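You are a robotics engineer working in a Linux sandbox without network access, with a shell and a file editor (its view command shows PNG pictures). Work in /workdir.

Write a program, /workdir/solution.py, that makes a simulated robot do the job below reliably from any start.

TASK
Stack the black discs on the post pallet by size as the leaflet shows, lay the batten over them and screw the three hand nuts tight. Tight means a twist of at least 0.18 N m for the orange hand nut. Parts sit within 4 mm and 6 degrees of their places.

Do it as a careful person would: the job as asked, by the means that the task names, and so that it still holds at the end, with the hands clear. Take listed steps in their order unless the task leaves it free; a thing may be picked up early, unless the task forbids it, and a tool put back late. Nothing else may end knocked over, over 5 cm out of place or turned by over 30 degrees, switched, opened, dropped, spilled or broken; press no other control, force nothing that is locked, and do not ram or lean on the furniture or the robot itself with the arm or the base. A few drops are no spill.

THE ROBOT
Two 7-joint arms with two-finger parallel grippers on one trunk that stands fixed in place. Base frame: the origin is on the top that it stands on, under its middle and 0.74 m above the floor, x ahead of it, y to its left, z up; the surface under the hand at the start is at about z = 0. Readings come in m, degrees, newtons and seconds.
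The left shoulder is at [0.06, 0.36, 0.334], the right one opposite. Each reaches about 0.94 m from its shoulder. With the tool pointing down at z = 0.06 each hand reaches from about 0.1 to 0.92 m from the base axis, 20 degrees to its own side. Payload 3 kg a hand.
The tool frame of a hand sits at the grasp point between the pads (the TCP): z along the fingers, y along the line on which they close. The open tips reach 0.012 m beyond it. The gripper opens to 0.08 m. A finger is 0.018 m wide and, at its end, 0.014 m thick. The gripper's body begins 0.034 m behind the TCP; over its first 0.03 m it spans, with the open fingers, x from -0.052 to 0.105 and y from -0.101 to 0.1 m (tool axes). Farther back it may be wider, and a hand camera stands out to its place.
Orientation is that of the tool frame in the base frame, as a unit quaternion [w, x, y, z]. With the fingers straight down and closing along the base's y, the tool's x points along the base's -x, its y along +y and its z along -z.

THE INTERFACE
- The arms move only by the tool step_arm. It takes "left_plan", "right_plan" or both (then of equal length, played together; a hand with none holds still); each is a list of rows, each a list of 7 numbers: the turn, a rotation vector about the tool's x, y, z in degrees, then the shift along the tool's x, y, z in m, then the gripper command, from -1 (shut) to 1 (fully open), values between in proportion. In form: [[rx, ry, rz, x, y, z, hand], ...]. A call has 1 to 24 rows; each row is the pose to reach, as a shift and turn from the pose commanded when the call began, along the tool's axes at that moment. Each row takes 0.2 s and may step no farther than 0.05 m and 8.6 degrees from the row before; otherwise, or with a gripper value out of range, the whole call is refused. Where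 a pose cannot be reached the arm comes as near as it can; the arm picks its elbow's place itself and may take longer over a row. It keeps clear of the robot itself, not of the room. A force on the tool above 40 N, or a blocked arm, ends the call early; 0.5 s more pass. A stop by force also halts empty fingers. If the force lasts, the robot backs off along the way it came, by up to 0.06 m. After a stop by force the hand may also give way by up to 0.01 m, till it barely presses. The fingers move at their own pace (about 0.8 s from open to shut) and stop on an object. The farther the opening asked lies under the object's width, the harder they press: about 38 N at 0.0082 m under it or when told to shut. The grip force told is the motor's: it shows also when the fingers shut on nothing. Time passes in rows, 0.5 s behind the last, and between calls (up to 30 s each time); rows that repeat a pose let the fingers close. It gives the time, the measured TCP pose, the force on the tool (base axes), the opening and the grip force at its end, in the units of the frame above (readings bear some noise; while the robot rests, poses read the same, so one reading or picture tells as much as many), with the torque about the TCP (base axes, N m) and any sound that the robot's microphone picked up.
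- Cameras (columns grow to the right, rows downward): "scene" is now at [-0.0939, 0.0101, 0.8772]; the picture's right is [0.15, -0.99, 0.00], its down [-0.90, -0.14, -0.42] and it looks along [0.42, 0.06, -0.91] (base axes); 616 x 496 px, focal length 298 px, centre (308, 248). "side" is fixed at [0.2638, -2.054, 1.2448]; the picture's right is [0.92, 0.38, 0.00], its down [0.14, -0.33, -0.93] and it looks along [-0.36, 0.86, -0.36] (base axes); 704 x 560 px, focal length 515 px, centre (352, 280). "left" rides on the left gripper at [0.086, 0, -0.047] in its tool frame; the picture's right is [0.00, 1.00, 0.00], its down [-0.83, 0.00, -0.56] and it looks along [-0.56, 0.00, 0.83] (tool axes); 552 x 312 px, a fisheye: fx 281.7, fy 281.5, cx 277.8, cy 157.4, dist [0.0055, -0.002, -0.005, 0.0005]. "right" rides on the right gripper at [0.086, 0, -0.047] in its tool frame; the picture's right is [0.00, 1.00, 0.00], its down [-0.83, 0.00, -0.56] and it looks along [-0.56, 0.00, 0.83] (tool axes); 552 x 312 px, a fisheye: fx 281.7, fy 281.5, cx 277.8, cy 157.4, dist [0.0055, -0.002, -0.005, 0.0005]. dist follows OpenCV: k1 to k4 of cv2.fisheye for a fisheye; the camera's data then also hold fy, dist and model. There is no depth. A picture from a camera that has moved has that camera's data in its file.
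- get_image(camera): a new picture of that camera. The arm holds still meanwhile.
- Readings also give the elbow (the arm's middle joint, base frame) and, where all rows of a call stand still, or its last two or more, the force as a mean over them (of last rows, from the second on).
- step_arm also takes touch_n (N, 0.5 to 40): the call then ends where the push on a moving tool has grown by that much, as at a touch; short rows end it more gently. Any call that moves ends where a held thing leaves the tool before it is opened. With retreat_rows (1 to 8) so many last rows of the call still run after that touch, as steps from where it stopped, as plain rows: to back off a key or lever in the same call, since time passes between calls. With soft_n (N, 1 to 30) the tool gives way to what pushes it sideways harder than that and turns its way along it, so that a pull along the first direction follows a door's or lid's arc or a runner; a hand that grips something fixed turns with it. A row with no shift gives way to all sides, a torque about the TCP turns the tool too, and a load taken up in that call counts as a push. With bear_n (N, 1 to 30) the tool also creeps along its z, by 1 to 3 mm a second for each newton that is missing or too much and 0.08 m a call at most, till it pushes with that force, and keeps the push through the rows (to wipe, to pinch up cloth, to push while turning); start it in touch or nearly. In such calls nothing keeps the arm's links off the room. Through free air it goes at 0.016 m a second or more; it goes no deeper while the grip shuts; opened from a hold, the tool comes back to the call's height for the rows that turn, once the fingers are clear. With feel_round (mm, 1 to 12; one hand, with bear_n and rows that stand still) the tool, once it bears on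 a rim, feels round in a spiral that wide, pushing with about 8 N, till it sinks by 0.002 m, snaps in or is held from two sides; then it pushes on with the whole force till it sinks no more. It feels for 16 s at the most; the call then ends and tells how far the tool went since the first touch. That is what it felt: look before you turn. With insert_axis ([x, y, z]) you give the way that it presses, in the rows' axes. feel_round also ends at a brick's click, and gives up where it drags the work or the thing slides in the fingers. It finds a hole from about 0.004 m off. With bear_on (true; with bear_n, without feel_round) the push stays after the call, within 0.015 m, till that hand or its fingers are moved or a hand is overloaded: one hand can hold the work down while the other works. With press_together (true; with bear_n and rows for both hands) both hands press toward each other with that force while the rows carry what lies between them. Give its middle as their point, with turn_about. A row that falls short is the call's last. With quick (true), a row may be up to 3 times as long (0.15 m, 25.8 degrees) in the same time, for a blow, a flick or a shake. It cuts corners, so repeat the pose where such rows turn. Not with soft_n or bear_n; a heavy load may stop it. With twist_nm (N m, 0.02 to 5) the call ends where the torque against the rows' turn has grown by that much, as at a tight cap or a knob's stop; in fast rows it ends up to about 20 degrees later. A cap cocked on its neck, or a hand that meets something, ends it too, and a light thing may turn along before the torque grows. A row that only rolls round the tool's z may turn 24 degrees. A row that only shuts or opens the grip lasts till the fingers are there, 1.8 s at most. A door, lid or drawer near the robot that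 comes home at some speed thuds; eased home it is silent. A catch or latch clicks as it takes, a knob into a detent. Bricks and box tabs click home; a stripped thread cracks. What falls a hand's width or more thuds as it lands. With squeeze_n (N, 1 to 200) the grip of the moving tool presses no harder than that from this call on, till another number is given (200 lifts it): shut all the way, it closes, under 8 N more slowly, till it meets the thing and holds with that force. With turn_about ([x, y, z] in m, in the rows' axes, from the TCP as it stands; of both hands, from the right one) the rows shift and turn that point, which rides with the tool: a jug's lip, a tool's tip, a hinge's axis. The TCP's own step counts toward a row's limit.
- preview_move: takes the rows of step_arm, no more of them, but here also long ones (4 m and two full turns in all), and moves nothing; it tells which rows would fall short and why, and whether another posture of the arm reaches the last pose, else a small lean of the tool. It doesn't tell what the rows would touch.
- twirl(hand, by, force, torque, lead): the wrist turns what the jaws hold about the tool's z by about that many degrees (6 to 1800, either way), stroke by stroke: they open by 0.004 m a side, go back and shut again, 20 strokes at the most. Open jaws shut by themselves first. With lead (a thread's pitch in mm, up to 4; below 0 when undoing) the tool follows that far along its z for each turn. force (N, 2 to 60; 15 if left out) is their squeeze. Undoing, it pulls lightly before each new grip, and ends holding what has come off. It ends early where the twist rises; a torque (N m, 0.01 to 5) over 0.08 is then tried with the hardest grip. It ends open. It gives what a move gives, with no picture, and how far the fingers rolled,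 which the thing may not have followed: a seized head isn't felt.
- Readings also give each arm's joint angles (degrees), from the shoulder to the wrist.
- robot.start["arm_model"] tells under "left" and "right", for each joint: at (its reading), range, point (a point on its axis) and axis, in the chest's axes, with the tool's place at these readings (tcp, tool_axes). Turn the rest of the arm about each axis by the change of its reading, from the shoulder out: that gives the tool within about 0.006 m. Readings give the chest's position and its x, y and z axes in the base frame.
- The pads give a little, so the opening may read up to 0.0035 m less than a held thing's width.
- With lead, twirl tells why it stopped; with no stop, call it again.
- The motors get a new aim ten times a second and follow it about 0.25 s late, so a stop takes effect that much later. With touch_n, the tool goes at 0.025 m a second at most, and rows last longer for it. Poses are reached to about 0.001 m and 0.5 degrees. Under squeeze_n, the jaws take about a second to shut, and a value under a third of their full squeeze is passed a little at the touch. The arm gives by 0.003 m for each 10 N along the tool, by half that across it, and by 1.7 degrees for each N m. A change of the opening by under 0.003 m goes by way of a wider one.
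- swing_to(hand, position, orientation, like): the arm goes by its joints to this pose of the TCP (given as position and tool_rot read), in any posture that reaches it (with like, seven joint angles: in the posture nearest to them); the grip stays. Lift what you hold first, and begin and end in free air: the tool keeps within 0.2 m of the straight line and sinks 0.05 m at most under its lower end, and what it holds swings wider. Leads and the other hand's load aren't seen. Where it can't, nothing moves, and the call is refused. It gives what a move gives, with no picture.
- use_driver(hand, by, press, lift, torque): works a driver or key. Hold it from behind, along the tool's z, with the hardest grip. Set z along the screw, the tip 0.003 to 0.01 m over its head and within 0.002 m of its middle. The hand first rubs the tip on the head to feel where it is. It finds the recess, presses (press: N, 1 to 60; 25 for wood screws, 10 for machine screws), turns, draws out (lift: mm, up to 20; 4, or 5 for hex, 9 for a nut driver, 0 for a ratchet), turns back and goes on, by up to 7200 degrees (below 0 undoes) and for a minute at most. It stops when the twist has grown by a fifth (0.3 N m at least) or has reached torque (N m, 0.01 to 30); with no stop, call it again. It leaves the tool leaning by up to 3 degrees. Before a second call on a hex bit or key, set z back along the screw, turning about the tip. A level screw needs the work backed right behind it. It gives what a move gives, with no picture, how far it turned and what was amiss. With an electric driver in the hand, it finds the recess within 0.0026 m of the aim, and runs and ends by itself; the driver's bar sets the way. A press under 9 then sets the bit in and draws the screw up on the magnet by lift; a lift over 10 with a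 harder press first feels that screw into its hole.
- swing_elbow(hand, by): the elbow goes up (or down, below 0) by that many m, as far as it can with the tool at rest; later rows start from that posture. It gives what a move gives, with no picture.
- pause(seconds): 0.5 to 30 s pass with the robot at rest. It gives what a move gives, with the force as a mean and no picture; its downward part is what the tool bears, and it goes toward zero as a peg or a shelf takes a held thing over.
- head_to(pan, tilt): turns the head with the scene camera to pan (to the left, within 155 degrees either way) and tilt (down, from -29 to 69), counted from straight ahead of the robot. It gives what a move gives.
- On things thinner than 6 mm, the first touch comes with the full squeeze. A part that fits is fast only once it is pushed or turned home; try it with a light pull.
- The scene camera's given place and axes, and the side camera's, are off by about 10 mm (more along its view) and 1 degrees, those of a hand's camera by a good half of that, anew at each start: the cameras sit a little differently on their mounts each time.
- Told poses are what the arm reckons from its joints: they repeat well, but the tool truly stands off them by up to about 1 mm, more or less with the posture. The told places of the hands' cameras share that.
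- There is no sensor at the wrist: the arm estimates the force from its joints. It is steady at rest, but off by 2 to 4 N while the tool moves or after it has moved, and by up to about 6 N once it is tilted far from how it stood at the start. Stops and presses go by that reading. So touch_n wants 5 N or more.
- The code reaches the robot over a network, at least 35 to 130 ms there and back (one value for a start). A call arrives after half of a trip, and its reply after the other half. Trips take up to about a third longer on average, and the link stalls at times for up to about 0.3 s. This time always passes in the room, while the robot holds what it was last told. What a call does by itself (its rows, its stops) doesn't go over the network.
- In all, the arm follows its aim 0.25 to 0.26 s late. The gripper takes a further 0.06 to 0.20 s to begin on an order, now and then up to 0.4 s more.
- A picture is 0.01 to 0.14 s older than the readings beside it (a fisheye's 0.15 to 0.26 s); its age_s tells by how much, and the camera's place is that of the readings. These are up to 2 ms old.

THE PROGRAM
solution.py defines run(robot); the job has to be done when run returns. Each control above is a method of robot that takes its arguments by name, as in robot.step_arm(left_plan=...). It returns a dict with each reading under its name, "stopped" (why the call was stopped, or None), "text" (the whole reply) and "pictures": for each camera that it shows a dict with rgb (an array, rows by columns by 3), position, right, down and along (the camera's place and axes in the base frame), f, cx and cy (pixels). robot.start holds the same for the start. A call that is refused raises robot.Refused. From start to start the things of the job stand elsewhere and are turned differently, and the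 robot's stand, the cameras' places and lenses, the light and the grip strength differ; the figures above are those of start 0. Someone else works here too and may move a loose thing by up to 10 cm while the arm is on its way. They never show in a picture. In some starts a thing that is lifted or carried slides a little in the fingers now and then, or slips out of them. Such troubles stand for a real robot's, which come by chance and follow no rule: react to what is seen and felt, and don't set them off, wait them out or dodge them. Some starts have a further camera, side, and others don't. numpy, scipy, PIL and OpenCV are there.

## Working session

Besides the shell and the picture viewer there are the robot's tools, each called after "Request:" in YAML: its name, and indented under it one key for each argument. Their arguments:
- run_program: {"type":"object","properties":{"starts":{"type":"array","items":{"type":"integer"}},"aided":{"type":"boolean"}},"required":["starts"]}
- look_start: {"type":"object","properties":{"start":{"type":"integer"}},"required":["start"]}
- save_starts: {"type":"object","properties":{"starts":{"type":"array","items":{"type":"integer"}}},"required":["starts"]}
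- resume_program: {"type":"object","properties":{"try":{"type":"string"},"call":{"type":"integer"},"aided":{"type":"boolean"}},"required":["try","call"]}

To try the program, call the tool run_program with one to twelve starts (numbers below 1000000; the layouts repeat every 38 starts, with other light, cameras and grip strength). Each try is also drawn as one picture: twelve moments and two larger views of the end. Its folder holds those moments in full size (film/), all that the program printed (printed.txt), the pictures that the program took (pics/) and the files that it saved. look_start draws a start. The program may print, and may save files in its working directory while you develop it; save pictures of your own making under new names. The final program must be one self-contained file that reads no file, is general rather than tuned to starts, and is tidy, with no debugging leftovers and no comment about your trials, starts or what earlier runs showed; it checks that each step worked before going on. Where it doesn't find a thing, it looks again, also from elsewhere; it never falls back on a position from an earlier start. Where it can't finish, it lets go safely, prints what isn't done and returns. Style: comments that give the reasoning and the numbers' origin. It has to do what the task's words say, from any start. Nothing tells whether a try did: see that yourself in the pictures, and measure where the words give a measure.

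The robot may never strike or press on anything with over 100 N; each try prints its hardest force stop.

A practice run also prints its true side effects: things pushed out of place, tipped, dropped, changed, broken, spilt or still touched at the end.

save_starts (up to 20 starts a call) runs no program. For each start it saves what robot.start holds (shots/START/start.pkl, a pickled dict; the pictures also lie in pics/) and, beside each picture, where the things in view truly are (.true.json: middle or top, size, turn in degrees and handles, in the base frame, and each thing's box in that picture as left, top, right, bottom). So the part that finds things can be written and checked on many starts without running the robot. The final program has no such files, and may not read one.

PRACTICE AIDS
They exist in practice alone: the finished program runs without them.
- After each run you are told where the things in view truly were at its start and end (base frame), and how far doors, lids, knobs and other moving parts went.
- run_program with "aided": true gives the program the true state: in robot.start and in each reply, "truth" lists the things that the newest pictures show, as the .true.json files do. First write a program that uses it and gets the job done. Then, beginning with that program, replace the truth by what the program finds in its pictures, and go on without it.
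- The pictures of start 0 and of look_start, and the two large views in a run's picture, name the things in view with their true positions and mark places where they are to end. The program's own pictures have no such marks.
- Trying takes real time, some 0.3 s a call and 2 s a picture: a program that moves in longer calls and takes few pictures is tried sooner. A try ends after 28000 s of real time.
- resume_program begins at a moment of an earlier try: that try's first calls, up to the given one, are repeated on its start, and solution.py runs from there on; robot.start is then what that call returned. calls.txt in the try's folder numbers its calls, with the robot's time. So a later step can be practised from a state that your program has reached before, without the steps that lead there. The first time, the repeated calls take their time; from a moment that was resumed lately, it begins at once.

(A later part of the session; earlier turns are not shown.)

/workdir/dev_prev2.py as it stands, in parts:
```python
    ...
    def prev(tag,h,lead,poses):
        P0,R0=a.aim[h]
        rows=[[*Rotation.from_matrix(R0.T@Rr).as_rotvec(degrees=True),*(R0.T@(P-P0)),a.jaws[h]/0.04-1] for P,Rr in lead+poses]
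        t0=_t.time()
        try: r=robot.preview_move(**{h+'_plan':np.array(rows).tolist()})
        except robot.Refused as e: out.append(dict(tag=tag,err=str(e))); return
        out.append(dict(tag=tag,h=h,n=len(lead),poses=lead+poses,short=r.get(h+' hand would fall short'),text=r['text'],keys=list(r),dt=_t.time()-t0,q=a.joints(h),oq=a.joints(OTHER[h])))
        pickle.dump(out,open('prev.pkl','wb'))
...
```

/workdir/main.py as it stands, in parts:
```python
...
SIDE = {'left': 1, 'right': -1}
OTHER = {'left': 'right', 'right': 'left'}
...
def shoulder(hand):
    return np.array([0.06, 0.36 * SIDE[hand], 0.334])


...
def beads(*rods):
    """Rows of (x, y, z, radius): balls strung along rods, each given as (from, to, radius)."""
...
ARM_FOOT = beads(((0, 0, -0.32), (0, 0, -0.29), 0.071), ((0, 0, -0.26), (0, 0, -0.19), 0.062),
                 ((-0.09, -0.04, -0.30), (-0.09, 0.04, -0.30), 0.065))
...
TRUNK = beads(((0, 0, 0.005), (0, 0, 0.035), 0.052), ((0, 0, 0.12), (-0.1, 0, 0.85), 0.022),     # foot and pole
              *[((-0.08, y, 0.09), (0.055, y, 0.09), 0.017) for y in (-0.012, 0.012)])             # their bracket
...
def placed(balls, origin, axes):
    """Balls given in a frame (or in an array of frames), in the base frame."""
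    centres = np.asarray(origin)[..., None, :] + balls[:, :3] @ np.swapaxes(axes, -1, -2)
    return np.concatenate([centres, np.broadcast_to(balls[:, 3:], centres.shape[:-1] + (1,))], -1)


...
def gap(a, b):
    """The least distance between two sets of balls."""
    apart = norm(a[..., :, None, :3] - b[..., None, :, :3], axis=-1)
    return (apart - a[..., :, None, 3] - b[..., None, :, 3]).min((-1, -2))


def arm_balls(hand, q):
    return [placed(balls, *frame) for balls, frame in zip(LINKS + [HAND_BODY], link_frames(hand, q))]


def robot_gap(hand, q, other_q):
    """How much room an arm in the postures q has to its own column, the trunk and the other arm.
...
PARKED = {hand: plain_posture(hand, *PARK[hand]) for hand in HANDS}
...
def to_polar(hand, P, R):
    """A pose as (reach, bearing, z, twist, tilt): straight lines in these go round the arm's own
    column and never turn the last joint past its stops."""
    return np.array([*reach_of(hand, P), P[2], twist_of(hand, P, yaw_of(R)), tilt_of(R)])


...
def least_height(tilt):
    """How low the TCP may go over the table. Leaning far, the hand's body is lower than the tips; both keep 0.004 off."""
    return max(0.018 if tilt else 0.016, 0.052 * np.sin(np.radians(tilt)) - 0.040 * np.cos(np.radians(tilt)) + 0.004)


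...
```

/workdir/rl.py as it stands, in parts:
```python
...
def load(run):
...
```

```bash
cd /workdir && python3 - <<'E'
import pickle,glob
for f in glob.glob('runs/033_*/prev.pkl'):
    d=pickle.load(open(f,'rb')); print(f,len(d))
    for x in d[:3]: print(x)
E
for n in 103 106 109 101; do echo == $n; grep -n "PRINT" runs/032_*$n*/out.txt | head -20; done; ls -d runs/032*
```

```text
runs/033_start1/prev.pkl 54
{'tag': 'other', 'h': 'left', 'n': 1, 'poses': [(array([ 0.44993947, -0.36592505,  0.17      ]), array([[-0.90303533, -0.08490279,  0.42109229],
       [-0.07694806,  0.99638924,  0.03588147],
       [-0.42261826,  0.        , -0.90630779]])), (array([ 0.34993947, -0.36592505,  0.11      ]), array([[-0.90303533, -0.08490279,  0.42109229],
       [-0.07694806,  0.99638924,  0.03588147],
       [-0.42261826,  0.        , -0.90630779]])), (array([ 0.33994155, -0.36572074,  0.11      ]), array([[-0.90303533, -0.08490279,  0.42109229],
       [-0.07694806,  0.99638924,  0.03588147],
       [-0.42261826,  0.        , -0.90630779]])), (array([ 0.32994364, -0.36551643,  0.11      ]), array([[-0.90303533, -0.08490279,  0.42109229],
       [-0.07694806,  0.99638924,  0.03588147],
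       [-0.42261826,  0.        , -0.90630779]])), (array([ 0.31994573, -0.36531211,  0.11      ]), array([[-0.90303533, -0.08490279,  0.42109229],
       [-0.07694806,  0.99638924,  0.03588147],
       [-0.42261826,  0.        , -0.90630779]])), (array([ 0.30994782, -0.3651078 ,  0.11      ]), array([[-0.90303533, -0.08490279,  0.42109229],
       [-0.07694806,  0.99638924,  0.03588147],
       [-0.42261826,  0.        , -0.90630779]])), (array([ 0.2999499 , -0.36490349,  0.11      ]), array([[-0.90303533, -0.08490279,  0.42109229],
       [-0.07694806,  0.99638924,  0.03588147],
       [-0.42261826,  0.        , -0.90630779]])), (array([ 0.28995199, -0.36469918,  0.11      ]), array([[-0.90303533, -0.08490279,  0.42109229],
       [-0.07694806,  0.99638924,  0.03588147],
       [-0.42261826,  0.        , -0.90630779]])), (array([ 0.27995408, -0.36449487,  0.11      ]), array([[-0.90303533, -0.08490279,  0.42109229],
       [-0.07694806,  0.99638924,  0.03588147],
       [-0.42261826,  0.        , -0.90630779]])), (array([ 0.26995616, -0.36429055,  0.11      ]), array([[-0.90303533, -0.08490279,  0.42109229],
       [-0.07694806,  0.99638924,  0.03588147],
       [-0.42261826,  0.        , -0.90630779]])), (array([ 0.25995825, -0.36408624,  0.11      ]), array([[-0.90303533, -0.08490279,  0.42109229],
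       [-0.07694806,  0.99638924,  0.03588147],
       [-0.42261826,  0.        , -0.90630779]])), (array([ 0.24996034, -0.36388193,  0.11      ]), array([[-0.90303533, -0.08490279,  0.42109229],
       [-0.07694806,  0.99638924,  0.03588147],
       [-0.42261826,  0.        , -0.90630779]])), (array([ 0.23996243, -0.36367762,  0.11      ]), array([[-0.90303533, -0.08490279,  0.42109229],
       [-0.07694806,  0.99638924,  0.03588147],
       [-0.42261826,  0.        , -0.90630779]])), (array([ 0.22996451, -0.36347331,  0.11      ]), array([[-0.90303533, -0.08490279,  0.42109229],
       [-0.07694806,  0.99638924,  0.03588147],
       [-0.42261826,  0.        , -0.90630779]])), (array([ 0.2199666 , -0.36326899,  0.11      ]), array([[-0.90303533, -0.08490279,  0.42109229],
       [-0.07694806,  0.99638924,  0.03588147],
       [-0.42261826,  0.        , -0.90630779]])), (array([ 0.20996869, -0.36306468,  0.11      ]), array([[-0.90303533, -0.08490279,  0.42109229],
       [-0.07694806,  0.99638924,  0.03588147],
       [-0.42261826,  0.        , -0.90630779]])), (array([ 0.19997078, -0.36286037,  0.11      ]), array([[-0.90303533, -0.08490279,  0.42109229],
       [-0.07694806,  0.99638924,  0.03588147],
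       [-0.42261826,  0.        , -0.90630779]])), (array([ 0.18997286, -0.36265606,  0.11      ]), array([[-0.90303533, -0.08490279,  0.42109229],
       [-0.07694806,  0.99638924,  0.03588147],
       [-0.42261826,  0.        , -0.90630779]])), (array([ 0.17997495, -0.36245174,  0.11      ]), array([[-0.90303533, -0.08490279,  0.42109229],
       [-0.07694806,  0.99638924,  0.03588147],
       [-0.42261826,  0.        , -0.90630779]])), (array([ 0.16997704, -0.36224743,  0.11      ]), array([[-0.90303533, -0.08490279,  0.42109229],
       [-0.07694806,  0.99638924,  0.03588147],
       [-0.42261826,  0.        , -0.90630779]])), (array([ 0.15997913, -0.36204312,  0.11      ]), array([[-0.90303533, -0.08490279,  0.42109229],
       [-0.07694806,  0.99638924,  0.03588147],
       [-0.42261826,  0.        , -0.90630779]])), (array([ 0.14998121, -0.36183881,  0.11      ]), array([[-0.90303533, -0.08490279,  0.42109229],
       [-0.07694806,  0.99638924,  0.03588147],
       [-0.42261826,  0.        , -0.90630779]])), (array([ 0.1399833, -0.3616345,  0.11     ]), array([[-0.90303533, -0.08490279,  0.42109229],
       [-0.07694806,  0.99638924,  0.03588147],
       [-0.42261826,  0.        , -0.90630779]]))], 'short': 'row 5, 6, 7, 8, 9, 10, 11, 12, 13, 14, 15, 16, 17, 18, 19, 20, 21, 22, 23 (row 5: the arm would meet the other arm; short by 0.01 m and 0.0 degrees; no clear posture reaches the last pose from here)', 'text': 'left hand would fall short: row 5, 6, 7, 8, 9, 10, 11, 12, 13, 14, 15, 16, 17, 18, 19, 20, 21, 22, 23 (row 5: the arm would meet the other arm; short by 0.01 m and 0.0 degrees; no clear posture reaches the last pose from here)', 'keys': ['stopped', 'text', 'left hand would fall short', 'truth', 'pictures'], 'dt': 1.2780349254608154, 'q': array([ 0.91978852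, -0.15882496,  0.04014257,  2.17642558,  0.00698132,
        1.12922803,  1.30550628]), 'oq': array([-2.28638132,  0.2443461 , -0.08028515,  1.52192711,  0.01919862,
        1.37881011, -0.0122173 ])}
{'tag': 'other', 'h': 'left', 'n': 1, 'poses': [(array([ 0.42885458, -0.25129298,  0.078     ]), array([[-0.86559762,  0.03142754, -0.49975302],
       [ 0.02721705,  0.99950603,  0.01571377],
       [ 0.5       ,  0.        , -0.8660254 ]])), (array([ 0.32885458, -0.25129298,  0.018     ]), array([[-0.86559762,  0.03142754, -0.49975302],
       [ 0.02721705,  0.99950603,  0.01571377],
       [ 0.5       ,  0.        , -0.8660254 ]])), (array([ 0.31958373, -0.2550415 ,  0.018     ]), array([[-0.86559762,  0.03142754, -0.49975302],
       [ 0.02721705,  0.99950603,  0.01571377],
       [ 0.5       ,  0.        , -0.8660254 ]])), (array([ 0.31031288, -0.25879002,  0.018     ]), array([[-0.86559762,  0.03142754, -0.49975302],
       [ 0.02721705,  0.99950603,  0.01571377],
       [ 0.5       ,  0.        , -0.8660254 ]])), (array([ 0.30104204, -0.26253854,  0.018     ]), array([[-0.86559762,  0.03142754, -0.49975302],
       [ 0.02721705,  0.99950603,  0.01571377],
       [ 0.5       ,  0.        , -0.8660254 ]])), (array([ 0.29177119, -0.26628705,  0.018     ]), array([[-0.86559762,  0.03142754, -0.49975302],
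       [ 0.02721705,  0.99950603,  0.01571377],
       [ 0.5       ,  0.        , -0.8660254 ]])), (array([ 0.28250034, -0.27003557,  0.018     ]), array([[-0.86559762,  0.03142754, -0.49975302],
       [ 0.02721705,  0.99950603,  0.01571377],
       [ 0.5       ,  0.        , -0.8660254 ]])), (array([ 0.27322949, -0.27378409,  0.018     ]), array([[-0.86559762,  0.03142754, -0.49975302],
       [ 0.02721705,  0.99950603,  0.01571377],
       [ 0.5       ,  0.        , -0.8660254 ]])), (array([ 0.26395865, -0.27753261,  0.018     ]), array([[-0.86559762,  0.03142754, -0.49975302],
       [ 0.02721705,  0.99950603,  0.01571377],
       [ 0.5       ,  0.        , -0.8660254 ]])), (array([ 0.2546878 , -0.28128113,  0.018     ]), array([[-0.86559762,  0.03142754, -0.49975302],
       [ 0.02721705,  0.99950603,  0.01571377],
       [ 0.5       ,  0.        , -0.8660254 ]])), (array([ 0.24541695, -0.28502964,  0.018     ]), array([[-0.86559762,  0.03142754, -0.49975302],
       [ 0.02721705,  0.99950603,  0.01571377],
       [ 0.5       ,  0.        , -0.8660254 ]])), (array([ 0.2361461 , -0.28877816,  0.018     ]), array([[-0.86559762,  0.03142754, -0.49975302],
       [ 0.02721705,  0.99950603,  0.01571377],
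       [ 0.5       ,  0.        , -0.8660254 ]])), (array([ 0.22687526, -0.29252668,  0.018     ]), array([[-0.86559762,  0.03142754, -0.49975302],
       [ 0.02721705,  0.99950603,  0.01571377],
       [ 0.5       ,  0.        , -0.8660254 ]])), (array([ 0.21760441, -0.2962752 ,  0.018     ]), array([[-0.86559762,  0.03142754, -0.49975302],
       [ 0.02721705,  0.99950603,  0.01571377],
       [ 0.5       ,  0.        , -0.8660254 ]])), (array([ 0.20833356, -0.30002371,  0.018     ]), array([[-0.86559762,  0.03142754, -0.49975302],
       [ 0.02721705,  0.99950603,  0.01571377],
       [ 0.5       ,  0.        , -0.8660254 ]])), (array([ 0.19906271, -0.30377223,  0.018     ]), array([[-0.86559762,  0.03142754, -0.49975302],
       [ 0.02721705,  0.99950603,  0.01571377],
       [ 0.5       ,  0.        , -0.8660254 ]])), (array([ 0.18979187, -0.30752075,  0.018     ]), array([[-0.86559762,  0.03142754, -0.49975302],
       [ 0.02721705,  0.99950603,  0.01571377],
       [ 0.5       ,  0.        , -0.8660254 ]])), (array([ 0.18052102, -0.31126927,  0.018     ]), array([[-0.86559762,  0.03142754, -0.49975302],
       [ 0.02721705,  0.99950603,  0.01571377],
       [ 0.5       ,  0.        , -0.8660254 ]])), (array([ 0.17125017, -0.31501779,  0.018     ]), array([[-0.86559762,  0.03142754, -0.49975302],
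       [ 0.02721705,  0.99950603,  0.01571377],
       [ 0.5       ,  0.        , -0.8660254 ]])), (array([ 0.16197932, -0.3187663 ,  0.018     ]), array([[-0.86559762,  0.03142754, -0.49975302],
       [ 0.02721705,  0.99950603,  0.01571377],
       [ 0.5       ,  0.        , -0.8660254 ]])), (array([ 0.15270848, -0.32251482,  0.018     ]), array([[-0.86559762,  0.03142754, -0.49975302],
       [ 0.02721705,  0.99950603,  0.01571377],
       [ 0.5       ,  0.        , -0.8660254 ]])), (array([ 0.14343763, -0.32626334,  0.018     ]), array([[-0.86559762,  0.03142754, -0.49975302],
       [ 0.02721705,  0.99950603,  0.01571377],
       [ 0.5       ,  0.        , -0.8660254 ]])), (array([ 0.13416678, -0.33001186,  0.018     ]), array([[-0.86559762,  0.03142754, -0.49975302],
       [ 0.02721705,  0.99950603,  0.01571377],
       [ 0.5       ,  0.        , -0.8660254 ]]))], 'short': "row 15, 16, 17, 18, 19, 20, 21, 22, 23 (row 15: the arm would meet the robot's body; short by 0.004 m and 0.0 degrees; no clear posture reaches the last pose from here)", 'text': "left hand would fall short: row 15, 16, 17, 18, 19, 20, 21, 22, 23 (row 15: the arm would meet the robot's body; short by 0.004 m and 0.0 degrees; no clear posture reaches the last pose from here)", 'keys': ['stopped', 'text', 'left hand would fall short', 'truth', 'pictures'], 'dt': 1.0717108249664307, 'q': array([ 0.91978852, -0.15882496,  0.04014257,  2.17642558,  0.00698132,
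        1.12922803,  1.30550628]), 'oq': array([-2.28638132,  0.2443461 , -0.08028515,  1.52192711,  0.01919862,
        1.37881011, -0.0122173 ])}
{'tag': 'other', 'h': 'left', 'n': 1, 'poses': [(array([ 0.26843021, -0.09103366,  0.3       ]), array([[-0.94953346,  0.18344822,  0.25442672],
       [ 0.17719737,  0.98302937, -0.04747989],
       [-0.25881905,  0.        , -0.96592583]])), (array([ 0.16843021, -0.09103366,  0.24      ]), array([[-0.94953346,  0.18344822,  0.25442672],
       [ 0.17719737,  0.98302937, -0.04747989],
       [-0.25881905,  0.        , -0.96592583]])), (array([ 0.16469123, -0.10030836,  0.24      ]), array([[-0.94953346,  0.18344822,  0.25442672],
       [ 0.17719737,  0.98302937, -0.04747989],
       [-0.25881905,  0.        , -0.96592583]])), (array([ 0.16095226, -0.10958307,  0.24      ]), array([[-0.94953346,  0.18344822,  0.25442672],
       [ 0.17719737,  0.98302937, -0.04747989],
       [-0.25881905,  0.        , -0.96592583]])), (array([ 0.15721329, -0.11885777,  0.24      ]), array([[-0.94953346,  0.18344822,  0.25442672],
       [ 0.17719737,  0.98302937, -0.04747989],
       [-0.25881905,  0.        , -0.96592583]])), (array([ 0.15347432, -0.12813247,  0.24      ]), array([[-0.94953346,  0.18344822,  0.25442672],
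       [ 0.17719737,  0.98302937, -0.04747989],
       [-0.25881905,  0.        , -0.96592583]])), (array([ 0.14973534, -0.13740717,  0.24      ]), array([[-0.94953346,  0.18344822,  0.25442672],
       [ 0.17719737,  0.98302937, -0.04747989],
       [-0.25881905,  0.        , -0.96592583]])), (array([ 0.14599637, -0.14668187,  0.24      ]), array([[-0.94953346,  0.18344822,  0.25442672],
       [ 0.17719737,  0.98302937, -0.04747989],
       [-0.25881905,  0.        , -0.96592583]])), (array([ 0.1422574 , -0.15595657,  0.24      ]), array([[-0.94953346,  0.18344822,  0.25442672],
       [ 0.17719737,  0.98302937, -0.04747989],
       [-0.25881905,  0.        , -0.96592583]])), (array([ 0.13851843, -0.16523127,  0.24      ]), array([[-0.94953346,  0.18344822,  0.25442672],
       [ 0.17719737,  0.98302937, -0.04747989],
       [-0.25881905,  0.        , -0.96592583]])), (array([ 0.13477945, -0.17450597,  0.24      ]), array([[-0.94953346,  0.18344822,  0.25442672],
       [ 0.17719737,  0.98302937, -0.04747989],
       [-0.25881905,  0.        , -0.96592583]])), (array([ 0.13104048, -0.18378068,  0.24      ]), array([[-0.94953346,  0.18344822,  0.25442672],
       [ 0.17719737,  0.98302937, -0.04747989],
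       [-0.25881905,  0.        , -0.96592583]])), (array([ 0.12730151, -0.19305538,  0.24      ]), array([[-0.94953346,  0.18344822,  0.25442672],
       [ 0.17719737,  0.98302937, -0.04747989],
       [-0.25881905,  0.        , -0.96592583]])), (array([ 0.12356253, -0.20233008,  0.24      ]), array([[-0.94953346,  0.18344822,  0.25442672],
       [ 0.17719737,  0.98302937, -0.04747989],
       [-0.25881905,  0.        , -0.96592583]])), (array([ 0.11982356, -0.21160478,  0.24      ]), array([[-0.94953346,  0.18344822,  0.25442672],
       [ 0.17719737,  0.98302937, -0.04747989],
       [-0.25881905,  0.        , -0.96592583]])), (array([ 0.11608459, -0.22087948,  0.24      ]), array([[-0.94953346,  0.18344822,  0.25442672],
       [ 0.17719737,  0.98302937, -0.04747989],
       [-0.25881905,  0.        , -0.96592583]])), (array([ 0.11234562, -0.23015418,  0.24      ]), array([[-0.94953346,  0.18344822,  0.25442672],
       [ 0.17719737,  0.98302937, -0.04747989],
       [-0.25881905,  0.        , -0.96592583]])), (array([ 0.10860664, -0.23942888,  0.24      ]), array([[-0.94953346,  0.18344822,  0.25442672],
       [ 0.17719737,  0.98302937, -0.04747989],
       [-0.25881905,  0.        , -0.96592583]])), (array([ 0.10486767, -0.24870358,  0.24      ]), array([[-0.94953346,  0.18344822,  0.25442672],
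       [ 0.17719737,  0.98302937, -0.04747989],
       [-0.25881905,  0.        , -0.96592583]])), (array([ 0.1011287 , -0.25797829,  0.24      ]), array([[-0.94953346,  0.18344822,  0.25442672],
       [ 0.17719737,  0.98302937, -0.04747989],
       [-0.25881905,  0.        , -0.96592583]])), (array([ 0.09738973, -0.26725299,  0.24      ]), array([[-0.94953346,  0.18344822,  0.25442672],
       [ 0.17719737,  0.98302937, -0.04747989],
       [-0.25881905,  0.        , -0.96592583]])), (array([ 0.09365075, -0.27652769,  0.24      ]), array([[-0.94953346,  0.18344822,  0.25442672],
       [ 0.17719737,  0.98302937, -0.04747989],
       [-0.25881905,  0.        , -0.96592583]])), (array([ 0.08991178, -0.28580239,  0.24      ]), array([[-0.94953346,  0.18344822,  0.25442672],
< truncated lines 145-490 >
...95 , -0.32974788,  0.11      ]), array([[ 0.16642365, -0.98504549,  0.04459308],
       [-0.95148088, -0.17229444, -0.25494853],
       [ 0.25881905,  0.        , -0.96592583]]))], 'short': "row 12, 13, 14, 15, 16, 17, 18, 19, 20, 21, 22, 23 (row 12: the arm would meet the robot's body; short by 0.006 m and 0.0 degrees; no clear posture reaches the last pose from here)", 'text': "left hand would fall short: row 12, 13, 14, 15, 16, 17, 18, 19, 20, 21, 22, 23 (row 12: the arm would meet the robot's body; short by 0.006 m and 0.0 degrees; no clear posture reaches the last pose from here)", 'keys': ['stopped', 'text', 'left hand would fall short', 'truth', 'pictures'], 'dt': 1.0435798168182373, 'q': array([ 9.49459113e-01, -1.60570291e-01,  8.72664626e-03,  2.17817091e+00,
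        1.74532925e-03,  1.12748270e+00, -2.79252680e+00]), 'oq': array([-2.28114533,  0.24260077, -0.0837758 ,  1.52367244,  0.01745329,
        1.37706478, -0.0122173 ])}
{'tag': 'other', 'h': 'left', 'n': 1, 'poses': [(array([ 0.3992656 , -0.19613428,  0.17      ]), array([[ 0.3563236 , -0.93436261,  0.        ],
       [-0.93436261, -0.3563236 ,  0.        ],
       [ 0.        ,  0.        , -1.        ]])), (array([ 0.2992656 , -0.19613428,  0.11      ]), array([[ 0.3563236 , -0.93436261,  0.        ],
       [-0.93436261, -0.3563236 ,  0.        ],
       [ 0.        ,  0.        , -1.        ]])), (array([ 0.29101506, -0.20178482,  0.11      ]), array([[ 0.3563236 , -0.93436261,  0.        ],
       [-0.93436261, -0.3563236 ,  0.        ],
       [ 0.        ,  0.        , -1.        ]])), (array([ 0.28276452, -0.20743537,  0.11      ]), array([[ 0.3563236 , -0.93436261,  0.        ],
       [-0.93436261, -0.3563236 ,  0.        ],
       [ 0.        ,  0.        , -1.        ]])), (array([ 0.27451398, -0.21308591,  0.11      ]), array([[ 0.3563236 , -0.93436261,  0.        ],
       [-0.93436261, -0.3563236 ,  0.        ],
       [ 0.        ,  0.        , -1.        ]])), (array([ 0.26626345, -0.21873645,  0.11      ]), array([[ 0.3563236 , -0.93436261,  0.        ],
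       [-0.93436261, -0.3563236 ,  0.        ],
       [ 0.        ,  0.        , -1.        ]])), (array([ 0.25801291, -0.22438699,  0.11      ]), array([[ 0.3563236 , -0.93436261,  0.        ],
       [-0.93436261, -0.3563236 ,  0.        ],
       [ 0.        ,  0.        , -1.        ]])), (array([ 0.24976237, -0.23003753,  0.11      ]), array([[ 0.3563236 , -0.93436261,  0.        ],
       [-0.93436261, -0.3563236 ,  0.        ],
       [ 0.        ,  0.        , -1.        ]])), (array([ 0.24151183, -0.23568808,  0.11      ]), array([[ 0.3563236 , -0.93436261,  0.        ],
       [-0.93436261, -0.3563236 ,  0.        ],
       [ 0.        ,  0.        , -1.        ]])), (array([ 0.23326129, -0.24133862,  0.11      ]), array([[ 0.3563236 , -0.93436261,  0.        ],
       [-0.93436261, -0.3563236 ,  0.        ],
       [ 0.        ,  0.        , -1.        ]])), (array([ 0.22501076, -0.24698916,  0.11      ]), array([[ 0.3563236 , -0.93436261,  0.        ],
       [-0.93436261, -0.3563236 ,  0.        ],
       [ 0.        ,  0.        , -1.        ]])), (array([ 0.21676022, -0.2526397 ,  0.11      ]), array([[ 0.3563236 , -0.93436261,  0.        ],
       [-0.93436261, -0.3563236 ,  0.        ],
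       [ 0.        ,  0.        , -1.        ]])), (array([ 0.20850968, -0.25829024,  0.11      ]), array([[ 0.3563236 , -0.93436261,  0.        ],
       [-0.93436261, -0.3563236 ,  0.        ],
       [ 0.        ,  0.        , -1.        ]])), (array([ 0.20025914, -0.26394079,  0.11      ]), array([[ 0.3563236 , -0.93436261,  0.        ],
       [-0.93436261, -0.3563236 ,  0.        ],
       [ 0.        ,  0.        , -1.        ]])), (array([ 0.19200861, -0.26959133,  0.11      ]), array([[ 0.3563236 , -0.93436261,  0.        ],
       [-0.93436261, -0.3563236 ,  0.        ],
       [ 0.        ,  0.        , -1.        ]])), (array([ 0.18375807, -0.27524187,  0.11      ]), array([[ 0.3563236 , -0.93436261,  0.        ],
       [-0.93436261, -0.3563236 ,  0.        ],
       [ 0.        ,  0.        , -1.        ]])), (array([ 0.17550753, -0.28089241,  0.11      ]), array([[ 0.3563236 , -0.93436261,  0.        ],
       [-0.93436261, -0.3563236 ,  0.        ],
       [ 0.        ,  0.        , -1.        ]])), (array([ 0.16725699, -0.28654295,  0.11      ]), array([[ 0.3563236 , -0.93436261,  0.        ],
       [-0.93436261, -0.3563236 ,  0.        ],
       [ 0.        ,  0.        , -1.        ]])), (array([ 0.15900645, -0.2921935 ,  0.11      ]), array([[ 0.3563236 , -0.93436261,  0.        ],
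       [-0.93436261, -0.3563236 ,  0.        ],
       [ 0.        ,  0.        , -1.        ]])), (array([ 0.15075592, -0.29784404,  0.11      ]), array([[ 0.3563236 , -0.93436261,  0.        ],
       [-0.93436261, -0.3563236 ,  0.        ],
       [ 0.        ,  0.        , -1.        ]])), (array([ 0.14250538, -0.30349458,  0.11      ]), array([[ 0.3563236 , -0.93436261,  0.        ],
       [-0.93436261, -0.3563236 ,  0.        ],
       [ 0.        ,  0.        , -1.        ]])), (array([ 0.13425484, -0.30914512,  0.11      ]), array([[ 0.3563236 , -0.93436261,  0.        ],
       [-0.93436261, -0.3563236 ,  0.        ],
       [ 0.        ,  0.        , -1.        ]])), (array([ 0.1260043 , -0.31479566,  0.11      ]), array([[ 0.3563236 , -0.93436261,  0.        ],
       [-0.93436261, -0.3563236 ,  0.        ],
       [ 0.        ,  0.        , -1.        ]]))], 'short': "row 12, 13, 14, 15, 16, 17, 18, 19, 20, 21, 22, 23 (row 12: the arm would meet the robot's body; short by 0.011 m and 0.0 degrees; no clear posture reaches the last pose from here)", 'text': "left hand would fall short: row 12, 13, 14, 15, 16, 17, 18, 19, 20, 21, 22, 23 (row 12: the arm would meet the robot's body; short by 0.011 m and 0.0 degrees; no clear posture reaches the last pose from here)", 'keys': ['stopped', 'text', 'left hand would fall short', 'truth', 'pictures'], 'dt': 1.1138908863067627, 'q': array([ 9.49459113e-01, -1.60570291e-01,  8.72664626e-03,  2.17817091e+00,
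        1.74532925e-03,  1.12748270e+00, -2.79252680e+00]), 'oq': array([-2.28114533,  0.24260077, -0.0837758 ,  1.52367244,  0.01745329,
        1.37706478, -0.0122173 ])}
{'tag': 'other', 'h': 'left', 'n': 1, 'poses': [(array([ 0.44937216, -0.37907234,  0.12      ]), array([[ 0.6781564 , -0.7120989 , -0.18171146],
       [-0.68783472, -0.70207917,  0.18430476],
       [-0.25881905,  0.        , -0.96592583]])), (array([ 0.34937216, -0.37907234,  0.06      ]), array([[ 0.6781564 , -0.7120989 , -0.18171146],
       [-0.68783472, -0.70207917,  0.18430476],
       [-0.25881905,  0.        , -0.96592583]])), (array([ 0.33939381, -0.37841467,  0.06      ]), array([[ 0.6781564 , -0.7120989 , -0.18171146],
       [-0.68783472, -0.70207917,  0.18430476],
       [-0.25881905,  0.        , -0.96592583]])), (array([ 0.32941546, -0.37775701,  0.06      ]), array([[ 0.6781564 , -0.7120989 , -0.18171146],
       [-0.68783472, -0.70207917,  0.18430476],
       [-0.25881905,  0.        , -0.96592583]])), (array([ 0.31943711, -0.37709934,  0.06      ]), array([[ 0.6781564 , -0.7120989 , -0.18171146],
       [-0.68783472, -0.70207917,  0.18430476],
       [-0.25881905,  0.        , -0.96592583]])), (array([ 0.30945876, -0.37644167,  0.06      ]), array([[ 0.6781564 , -0.7120989 , -0.18171146],
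       [-0.68783472, -0.70207917,  0.18430476],
       [-0.25881905,  0.        , -0.96592583]])), (array([ 0.29948041, -0.37578401,  0.06      ]), array([[ 0.6781564 , -0.7120989 , -0.18171146],
       [-0.68783472, -0.70207917,  0.18430476],
       [-0.25881905,  0.        , -0.96592583]])), (array([ 0.28950206, -0.37512634,  0.06      ]), array([[ 0.6781564 , -0.7120989 , -0.18171146],
       [-0.68783472, -0.70207917,  0.18430476],
       [-0.25881905,  0.        , -0.96592583]])), (array([ 0.27952371, -0.37446867,  0.06      ]), array([[ 0.6781564 , -0.7120989 , -0.18171146],
       [-0.68783472, -0.70207917,  0.18430476],
       [-0.25881905,  0.        , -0.96592583]])), (array([ 0.26954536, -0.37381101,  0.06      ]), array([[ 0.6781564 , -0.7120989 , -0.18171146],
       [-0.68783472, -0.70207917,  0.18430476],
       [-0.25881905,  0.        , -0.96592583]])), (array([ 0.25956701, -0.37315334,  0.06      ]), array([[ 0.6781564 , -0.7120989 , -0.18171146],
       [-0.68783472, -0.70207917,  0.18430476],
       [-0.25881905,  0.        , -0.96592583]])), (array([ 0.24958866, -0.37249567,  0.06      ]), array([[ 0.6781564 , -0.7120989 , -0.18171146],
       [-0.68783472, -0.70207917,  0.18430476],
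       [-0.25881905,  0.        , -0.96592583]])), (array([ 0.2396103 , -0.37183801,  0.06      ]), array([[ 0.6781564 , -0.7120989 , -0.18171146],
       [-0.68783472, -0.70207917,  0.18430476],
       [-0.25881905,  0.        , -0.96592583]])), (array([ 0.22963195, -0.37118034,  0.06      ]), array([[ 0.6781564 , -0.7120989 , -0.18171146],
       [-0.68783472, -0.70207917,  0.18430476],
       [-0.25881905,  0.        , -0.96592583]])), (array([ 0.2196536 , -0.37052267,  0.06      ]), array([[ 0.6781564 , -0.7120989 , -0.18171146],
       [-0.68783472, -0.70207917,  0.18430476],
       [-0.25881905,  0.        , -0.96592583]])), (array([ 0.20967525, -0.369865  ,  0.06      ]), array([[ 0.6781564 , -0.7120989 , -0.18171146],
       [-0.68783472, -0.70207917,  0.18430476],
       [-0.25881905,  0.        , -0.96592583]])), (array([ 0.1996969 , -0.36920734,  0.06      ]), array([[ 0.6781564 , -0.7120989 , -0.18171146],
       [-0.68783472, -0.70207917,  0.18430476],
       [-0.25881905,  0.        , -0.96592583]])), (array([ 0.18971855, -0.36854967,  0.06      ]), array([[ 0.6781564 , -0.7120989 , -0.18171146],
       [-0.68783472, -0.70207917,  0.18430476],
       [-0.25881905,  0.        , -0.96592583]])), (array([ 0.1797402, -0.367892 ,  0.06     ]), array([[ 0.6781564 , -0.7120989 , -0.18171146],
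       [-0.68783472, -0.70207917,  0.18430476],
       [-0.25881905,  0.        , -0.96592583]])), (array([ 0.16976185, -0.36723434,  0.06      ]), array([[ 0.6781564 , -0.7120989 , -0.18171146],
       [-0.68783472, -0.70207917,  0.18430476],
       [-0.25881905,  0.        , -0.96592583]])), (array([ 0.1597835 , -0.36657667,  0.06      ]), array([[ 0.6781564 , -0.7120989 , -0.18171146],
       [-0.68783472, -0.70207917,  0.18430476],
       [-0.25881905,  0.        , -0.96592583]])), (array([ 0.14980515, -0.365919  ,  0.06      ]), array([[ 0.6781564 , -0.7120989 , -0.18171146],
       [-0.68783472, -0.70207917,  0.18430476],
       [-0.25881905,  0.        , -0.96592583]])), (array([ 0.1398268 , -0.36526134,  0.06      ]), array([[ 0.6781564 , -0.7120989 , -0.18171146],
       [-0.68783472, -0.70207917,  0.18430476],
       [-0.25881905,  0.        , -0.96592583]]))], 'short': 'row 1, 2, 3, 4, 5, 6, 7, 8, 9, 10, 11, 12, 13, 14, 15, 16, 17, 18, 19, 20, 21, 22, 23 (row 1: the arm is stretched; short by 0.09 m and 4.0 degrees; no clear posture reaches the last pose from here)', 'text': 'left hand would fall short: row 1, 2, 3, 4, 5, 6, 7, 8, 9, 10, 11, 12, 13, 14, 15, 16, 17, 18, 19, 20, 21, 22, 23 (row 1: the arm is stretched; short by 0.09 m and 4.0 degrees; no clear posture reaches the last pose from here)', 'keys': ['stopped', 'text', 'left hand would fall short', 'truth', 'pictures'], 'dt': 1.5200133323669434, 'q': array([ 9.49459113e-01, -1.60570291e-01,  8.72664626e-03,  2.17817091e+00,
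        1.74532925e-03,  1.12748270e+00, -2.79252680e+00]), 'oq': array([-2.28114533,  0.24260077, -0.0837758 ,  1.52367244,  0.01745329,
        1.37706478, -0.0122173 ])}
== 103
33:179 290 PRINT put on medium disc 2: it has slid in the fingers
52:270 405 PRINT put on medium disc 4: the left hand did not get through (None)
59:312 483 PRINT put on medium disc 4: the left hand did not get through (None)
66:354 561 PRINT put on medium disc 4: the left hand did not get through (None)
73:399 661 PRINT put on medium disc 4: the left hand did not get through (None)
80:444 746 PRINT put on medium disc 4: the fingers met something on their way down
87:489 822 PRINT put on medium disc 4: the left hand did not get through (None)
94:531 880 PRINT put on medium disc 4: the left hand did not get through (None)
95:537 880 PRINT Not done: put on medium disc 4, and the 15 steps after it.
== 106
101:457 742 PRINT put on the nut on the small post: the fingers met something on their way down
108:503 827 PRINT put on the nut on the small post: the fingers met something on their way down
115:549 909 PRINT put on the nut on the small post: the fingers met something on their way down
122:598 993 PRINT put on the nut on the small post: the fingers met something on their way down
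129:644 1076 PRINT put on the nut on the small post: the fingers met something on their way down
130:648 1076 PRINT put on the nut on the small post: the left hand did not get through (None)
131:652 1076 PRINT put on the nut on the small post: the left hand did not get through (None)
132:656 1076 PRINT clear the hands: the left hand did not get through (None)
133:660 1076 PRINT clear the hands: the left hand did not get through (None)
134:664 1076 PRINT clear the hands: the left hand did not get through (None)
135:668 1076 PRINT clear the hands: the left hand did not get through (None)
136:672 1076 PRINT clear the hands: the left hand did not get through (None)
137:676 1076 PRINT clear the hands: the left hand did not get through (None)
138:680 1076 PRINT clear the hands: the left hand did not get through (None)
139:680 1076 PRINT Not done: put on the nut on the small post, and the 6 steps after it.
== 109
31:187 303 PRINT put on medium disc 2: it slipped from the fingers
38:238 383 PRINT put on medium disc 2: it slipped from the fingers
45:285 465 PRINT put on medium disc 2: it is no longer where it was
52:340 557 PRINT put on medium disc 2: the fingers met something on their way down
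59:389 636 PRINT put on medium disc 2: the fingers met something on their way down
66:438 716 PRINT put on medium disc 2: the fingers met something on their way down
73:488 797 PRINT put on medium disc 2: the fingers met something on their way down
74:495 797 PRINT Not done: put on medium disc 2, and the 17 steps after it.
== 101
17:117 203 PRINT put on large disc 3: it is no longer where it was
30:181 291 PRINT put on medium disc 1: the left hand did not get through (stopped in row 5 (left hand): the held thing left the tool; the commanded pose is now the measured one)
37:223 355 PRINT put on medium disc 1: it slipped from the fingers
102:473 717 PRINT put on the batten: no free way for the left hand
150:754 1240 PRINT Done.
runs/032_start100
runs/032_start101
runs/032_start102
runs/032_start103
runs/032_start104
runs/032_start105
runs/032_start106
runs/032_start107
runs/032_start108
runs/032_start109
runs/032_start110
runs/032_start111
```

```bash
cd /workdir && grep -n -A14 "^\[.*\] 63[0-9] \|^\[.*\] 64[0-8] " runs/032_start106/log.txt | tail -34 | cut -c1-330; grep -n "pick" runs/032_start106/out.txt | tail -6
```

```text
769:[2.1] 634 1059.7 swing_to r {} [ 0.1908 -0.933   0.42  ] F [-0.9, 1.5, -1.0] w 0.0475 [-79  10   1  92   2  86  14]  
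770:[1.4] 635 1062.0 swing_to r {} [-0.3901 -0.8093  0.4198] F [-0.6, 0.7, -1.0] w 0.0475 [-132   14   -4   88    1   79   -1]  
771:[1.9] 636 1065.3 swing_to l {} [0.2386 0.8598 0.3347] F [0.9, -0.6, 0.2] w 0.051 [-75   6   4 108   2  80   9]  
772:[2.0] 637 1068.8 swing_to l {} [0.4806 0.3866 0.2459] F [-0.8, -0.1, -1.0] w 0.051 [-24   2  17 127   8  80  14]  
773:[2.4] 638 1071.7 swing_to l {} [0.212  0.0847 0.1602] F [1.3, -2.1, -0.7] w 0.051 [ 46   4   6 143  16  76  13]  
774:[1.8] 639 1074.9 step_arm l {'left_plan': 9} [0.1411 0.2132 0.0602] F [0.1, -1.4, -0.9] w 0.051 [ 48   6   2 167  18  51   3]  
775:[0.6] 640 1076.1 pause r {'seconds': 0.5} [-0.3898 -0.8095  0.4197] F [-1.0, 1.0, -1.2] w 0.0475 [-132   14   -4   88    1   79   -1]  
776:[1.8] 641 get_image l
777:[0.7] 642 1077.3 step_arm l {'left_plan': 2} [0.1197 0.2256 0.0359] F [0.0, -0.7, -1.4] w 0.051 [ 49  11   4 170  22  44   1]  
778:[1.6] 643 1079.3 step_arm l {'left_plan': 7, 'touch_n': 7} [0.1079 0.2326 0.0229] F [0.6, -0.1, -0.4] w 0.051 [ 49  14   6 170  25  40  -1]  
779-   # left hand out of reach, approached as far as the arm can: row 7 (row 7: the arm would meet the robot's body; short by 0.006 m and 0.0 degrees) | left joints allow a turn about the tool's z of: [0.0, -10.0] [0.08, 0.01, 0.14]
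780:[0.7] 644 1080.5 pause r {'seconds': 0.5} [-0.3898 -0.8095  0.4197] F [-0.5, 0.5, -0.6] w 0.0475 [-132   14   -4   88    1   79   -1]  
781-   #   seen nut d[-0.4  0.9] sw0.5 like0.90 view1.00 w 0.051 F 0.1
782-   # PRINT put on the nut on the small post: the fingers met something on their way down
783:[0.6] 645 1081.3 step_arm l {'left_plan': 2} [0.108  0.2326 0.0229] F [0.7, -0.4, -0.4] w 0.051 [ 49  14   6 170  25  40  -1]  
784-   # left hand out of reach, approached as far as the arm can: row 1 (row 1: the arm would meet the robot's body; short by 0.02 m and 0.0 degrees) | left joints allow a turn about the tool's z of: [0.0, -10.0] [0.15, 0.03, 0.18]
785:[0.7] 646 1082.5 pause r {'seconds': 0.5} [-0.3898 -0.8095  0.4198] F [-0.2, 0.0, -0.4] w 0.0475 [-132   14   -4   88    1   79   -1]  
786:[1.3] 647 1084.6 step_arm l {'left_plan': 20} [0.108  0.2326 0.0229] F [0.7, -0.4, -0.3] w 0.051 [ 49  14   6 170  25  40  -1]  
787-   # left hand out of reach, approached as far as the arm can: row 1 (row 1: the arm would meet the robot's body; short by 0.019 m and 0.0 degrees) | left joints allow a turn about the tool's z of: [0.0, -10.0] [0.12, -0.01, 0.07]
788:[0.9] 648 1085.8 pause r {'seconds': 0.5} [-0.3898 -0.8095  0.4198] F [0.2, 0.2, -0.1] w 0.0475 [-132   14   -4   88    1   79   -1]  
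789-   # PRINT put on the nut on the small post: the left hand did not get through (None)
790-[0.8] 649 1086.6 step_arm l {'left_plan': 2} [0.108  0.2326 0.0229] F [0.7, -0.9, -0.4] w 0.051 [ 49  14   6 170  25  40  -1]  
791-   # left hand out of reach, approached as far as the arm can: row 1 (row 1: the arm would meet the robot's body; short by 0.02 m and 0.0 degrees) | left joints allow a turn about the tool's z of: [0.0, -10.0] [0.2, 0.08, 0.0]
792-[0.8] 650 1087.7 pause r {'seconds': 0.5} [-0.3898 -0.8095  0.4198] F [-0.3, 0.2, -0.2] w 0.0475 [-132   14   -4   88    1   79   -1]  
793-[1.1] 651 1089.7 step_arm l {'left_plan': 20} [0.108  0.2326 0.0229] F [0.8, -0.3, -0.4] w 0.051 [ 49  14   6 170  25  40  -1]  
794-   # left hand out of reach, approached as far as the arm can: row 1 (row 1: the arm would meet the robot's body; short by 0.019 m and 0.0 degrees) | left joints allow a turn about the tool's z of: [0.0, -10.0] [0.17, 0.03, -0.01]
795-[0.6] 652 1090.8 pause r {'seconds': 0.5} [-0.3898 -0.8095  0.4198] F [-0.3, 0.0, 0.0] w 0.0475 [-132   14   -4   88    1   79   -1]  
796-   # PRINT put on the nut on the small post: the left hand did not get through (None)
797-[0.5] 653 1091.6 step_arm l {'left_plan': 2} [0.108  0.2326 0.0229] F [0.7, -0.9, -0.1] w 0.051 [ 49  14   6 170  25  40  -1]  
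798-   # left hand out of reach, approached as far as the arm can: row 1 (row 1: the arm would meet the robot's body; short by 0.02 m and 0.0 degrees) | left joints allow a turn about the tool's z of: [0.0, -10.0] [0.24, 0.04, -0.08]
799-[0.6] 654 1092.8 pause r {'seconds': 0.5} [-0.3898 -0.8095  0.4198] F [-1.0, 0.1, 0.0] w 0.0475 [-132   14   -4   88    1   79   -1]  
800-[1.1] 655 1094.8 step_arm l {'left_plan': 20} [0.108  0.2326 0.0229] F [0.9, -1.0, -1.0] w 0.051 [ 49  14   6 170  25  40  -1]  
801-   # left hand out of reach, approached as far as the arm can: row 1 (row 1: the arm would meet the robot's body; short by 0.019 m and 0.0 degrees) | left joints allow a turn about the tool's z of: [0.0, -10.0] [0.23, 0.13, -0.06]
802-[0.6] 656 1096.0 pause r {'seconds': 0.5} [-0.3898 -0.8095  0.4198] F [-0.6, -0.2, 0.6] w 0.0475 [-132   14   -4   88    1   79   -1]  
93:429 687 pick left nut [ 0.3999 -0.2987] [   0.74  -62.7     0.02 -147.3     0.  ] final 
99:450 732 pick left nut [0.1018 0.2357] [  0.13 -70.8    0.02  40.8   45.  ] shift 
106:491 804 pick left nut [0.1015 0.2353] [  0.13 -70.99   0.02  40.99  45.  ] shift 
113:537 887 pick left nut [0.1018 0.2362] [  0.13 -70.75   0.02  40.75  45.  ] shift 
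120:591 985 pick left nut [0.1026 0.2353] [  0.13 -70.55   0.02  40.55  45.  ] shift 
127:632 1051 pick left nut [0.1024 0.2354] [  0.13 -70.6    0.02  40.6   45.  ] shift 
```

```bash
cd /workdir && cat t44.py | head -30; echo ----; cat t45.py | head -30; python3 t46.py
```

```text
from main import *
import pickle,glob,re
np.set_printoptions(precision=3,suppress=True,linewidth=200)
D=[d for f in sorted(glob.glob('runs/033_*/prev.pkl')) for d in pickle.load(open(f,'rb'))]
S=[]
for d in D:
    if 'err' in d: continue
    m=re.search(r'\(row (\d+): ([^;]*);(?: short by ([\d.]+) m)?',d['short'] or '')
    if not m: S.append(dict(d,why=None)); continue
    i=int(m[1])-1
    if i<=d['n']: S.append(dict(d,why='early '+m[2])); continue
    P,R=d['poses'][i]; P0=d['poses'][i-1][0]; u=(P0-P)/norm(P0-P)
    S.append(dict(d,why=m[2],P=P+u*min(float(m[3]),norm(P0-P)),R=R,by=float(m[3])))
if __name__=='__main__':
    import collections
    print(len(D),collections.Counter((s['tag'],s['why']) for s in S),np.mean([s['dt'] for s in S]))
    for tag in ('other','own'):
        rows=[]
        for s in S:
            if s['tag']!=tag or 'P' not in s or 'body' not in s['why']: continue
            h=s['h']; q=plain_posture(h,s['P'],s['R'])
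            col=shoulder(OTHER[h] if tag=='other' else h)
            B=placed(HAND_BODY,s['P'],s['R']); dist=norm(B[:,:2]-col[:2],axis=1)-B[:,3]; k=dist.argmin()
            rows.append((SIDE[h],np.degrees(np.arctan2(*(B[k,:2]-col[:2])[::-1]))*SIDE[h],s['P'][2],tilt_of(s['R']),norm(s['P'][:2]-col[:2]),dist[k],*HAND_BODY[k,:3],B[k,2],np.nan if q is None else robot_gap(h,q,PARKED[OTHER[h]]),s['by']))
        rows=np.array(rows); print(tag,len(rows)); print('gap pct',np.nanpercentile(rows[:,10],[0,10,50,90,100]))
        print(rows[np.argsort(-np.nan_to_num(rows[:,10],nan=-1))][:22])
----
from t44 import *
X=[]
for d in D:
    m=re.search(r'\(row (\d+): ([^;]*);',d.get('short') or '')
    if not m: continue
    i=int(m[1])-1
    if i<=d['n'] or 'meet' not in m[2]: continue
    h=d['h']; qs=[plain_posture(h,*d['poses'][k]) for k in (i-1,i)]
    if any(q is None for q in qs): continue
    X.append((d['tag'],m[2][19:],h,np.array(qs),d['poses'][i]))
if __name__=='__main__':
  for tag,why in sorted({x[:2] for x in X}):
    Y=[x for x in X if x[:2]==(tag,why)]; G=np.array([robot_gap(x[2],x[3],PARKED[OTHER[x[2]]]) for x in Y])
    print(tag,why,len(Y),'ok',np.percentile(G[:,0],[0,10,50,90,100]),'fail',np.percentile(G[:,1],[0,10,50,90,100]))
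    for k in np.argsort(-G[:,1])[:8]:
        x=Y[k]; h=x[2]; links=arm_balls(h,x[3][1]); o=OTHER[h] if tag=='other' else h
        oth=[placed(ARM_FOOT,shoulder(o),np.eye(3))]+(arm_balls(o,PARKED[o]) if tag=='other' else links[:2])
        g=np.array([[gap(a,b) for b in oth] for a in links[4:]]); i,j=np.unravel_index(g.argmin(),g.shape)
        print('   ',G[k],h,to_polar(h,*x[4]),'link',i+4,'vs',j-1)
242 [ 0.078 -0.053  0.124  0.076 -0.077  0.129  0.     0.169  0.005  0.147 -0.059] 596.2539763152988
ok [-0.017 -0.004  0.005  0.014  0.086] fail [-0.026 -0.014 -0.005  0.004  0.078] [43  0  0  0  0  0  0  0 36 12 17  0  1  2]
ok [-0.02  -0.007  0.003  0.019  0.057] fail [-0.027 -0.014 -0.004  0.012  0.05 ] [ 13   0   0   0   0   0   0   0  16 102]
```

```bash
cd /workdir && cat > t47.py <<'E'
from t45 import *
import main
X=[x for x in X if 'body' in x[1]]
L=[(x[0],x[2],np.concatenate(arm_balls(x[2],x[3])[4:],-2),np.concatenate(arm_balls(x[2],x[3])[:2],-2)) for x in X]
L=[l for l in L if gap(l[2],TRUNK).min()>0.03]
def ev(foot):
    out={}
    for tag in ('own','other'):
        G=[]
        for t,h,outer,inner in L:
            if t!=tag: continue
            o=h if tag=='own' else OTHER[h]
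            g=gap(outer,placed(foot,shoulder(o),np.eye(3)))
            g=np.minimum(g,gap(outer,inner) if tag=='own' else gap(outer,np.concatenate(arm_balls(o,PARKED[o])[:2])))
            G.append(g.mean())
        out[tag]=np.percentile(G,[0,5,25,50,75,95,100])
    return out
print(ev(ARM_FOOT))
for r in (0.066,0.071,0.076):
  for top in (-0.19,-0.175,-0.16):
    print(r,top,ev(beads(((0,0,-0.32),(0,0,-0.29),0.071),((0,0,-0.26),(0,0,top),r),((-0.09,-0.04,-0.30),(-0.09,0.04,-0.30),0.065))))
E
python3 t47.py
```

```text
{'own': array([-0.008,  0.004,  0.025,  0.032,  0.036,  0.049,  0.055]), 'other': array([0.001, 0.016, 0.031, 0.035, 0.039, 0.043, 0.046])}
0.066 -0.19 {'own': array([-0.008,  0.004,  0.021,  0.028,  0.032,  0.045,  0.051]), 'other': array([0.001, 0.016, 0.03 , 0.033, 0.036, 0.04 , 0.044])}
0.066 -0.175 {'own': array([-0.008,  0.004,  0.02 ,  0.027,  0.032,  0.044,  0.052]), 'other': array([0.001, 0.016, 0.029, 0.033, 0.036, 0.04 , 0.044])}
0.066 -0.16 {'own': array([-0.008,  0.004,  0.02 ,  0.027,  0.032,  0.044,  0.053]), 'other': array([0.001, 0.016, 0.029, 0.033, 0.036, 0.04 , 0.043])}
0.071 -0.19 {'own': array([-0.008,  0.004,  0.016,  0.023,  0.028,  0.04 ,  0.046]), 'other': array([0.001, 0.016, 0.025, 0.03 , 0.033, 0.036, 0.044])}
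0.071 -0.175 {'own': array([-0.008,  0.004,  0.015,  0.023,  0.027,  0.039,  0.047]), 'other': array([0.   , 0.015, 0.025, 0.029, 0.033, 0.036, 0.041])}
0.071 -0.16 {'own': array([-0.008,  0.004,  0.015,  0.023,  0.027,  0.039,  0.048]), 'other': array([-0.003,  0.014,  0.025,  0.029,  0.032,  0.036,  0.038])}
0.076 -0.19 {'own': array([-0.008,  0.002,  0.011,  0.018,  0.023,  0.035,  0.041]), 'other': array([0.001, 0.014, 0.021, 0.025, 0.028, 0.032, 0.042])}
0.076 -0.175 {'own': array([-0.008,  0.002,  0.01 ,  0.018,  0.022,  0.034,  0.042]), 'other': array([-0.005,  0.01 ,  0.021,  0.025,  0.028,  0.032,  0.036])}
0.076 -0.16 {'own': array([-0.008,  0.002,  0.01 ,  0.018,  0.022,  0.034,  0.043]), 'other': array([-0.008,  0.009,  0.02 ,  0.024,  0.028,  0.031,  0.033])}
```

```bash
cd /workdir && cat > t48.py <<'E'
from t45 import *
X=[x for x in X if 'body' in x[1] and x[0]=='own']
rows=[]
for x in X:
    h=x[2]; links=arm_balls(h,x[3]); outer=np.concatenate(links[4:],-2)
    if gap(outer,TRUNK).min()<0.03: continue
    p=to_polar(h,*x[4]); rows.append((p[4],abs(p[3]),p[2]-least_height(p[4]),p[0],robot_gap(h,x[3],PARKED[OTHER[h]]).mean(),p[1]*SIDE[h],p[3]))
rows=np.array(rows)
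for t in (15,30,40,45,50,55):
    r=rows[abs(rows[:,0]-t)<1]; r=r[np.argsort(r[:,6])]
    print(t,' '.join('%d/%d/%d:%d(%d)'%(a[6],a[2]*1000,a[5],a[3]*1000,a[4]*1000) for a in r if a[2]<0.01))
E
python3 t48.py
```

```text
15 
30 48/0/99:169(-29)
40 -39/0/-43:136(11) -29/0/16:136(8) -29/0/48:128(0) -25/0/86:129(0) -2/0/16:136(2) 0/0/-30:143(9) 19/0/33:135(5) 28/0/-74:136(7) 29/0/-74:136(7) 38/0/67:129(0)
45 -38/0/99:115(-3) -30/0/-48:129(8) -28/0/-20:129(7) -22/0/100:115(-7) -22/0/7:129(6) -16/0/-39:135(12) -8/0/81:114(-8) 10/0/-2:129(5) 14/0/75:121(-1) 14/0/71:122(-1) 21/0/-3:129(6) 44/0/-47:129(11) 49/0/-44:129(8) 51/0/81:143(-26)
50 -46/0/93:108(-2) -42/0/-48:122(10) -35/0/46:115(2) -32/0/-28:121(8) -24/0/44:115(1) -24/0/85:107(-5) -18/0/62:115(0) -13/0/55:115(0) 5/0/65:107(-6) 6/0/92:108(-11) 7/0/14:115(0) 13/0/-60:121(7) 50/0/44:115(0) 53/0/14:122(0)
55 -29/0/-44:115(10) -27/0/76:101(-4) -27/0/-16:115(9) -27/0/103:100(-4) -15/0/-41:115(9) 3/0/-33:115(9) 3/0/104:108(-20) 3/0/-56:115(9) 30/0/-58:114(9) 51/0/-59:129(11) 53/0/88:150(-32) 60/0/-27:143(7)
```

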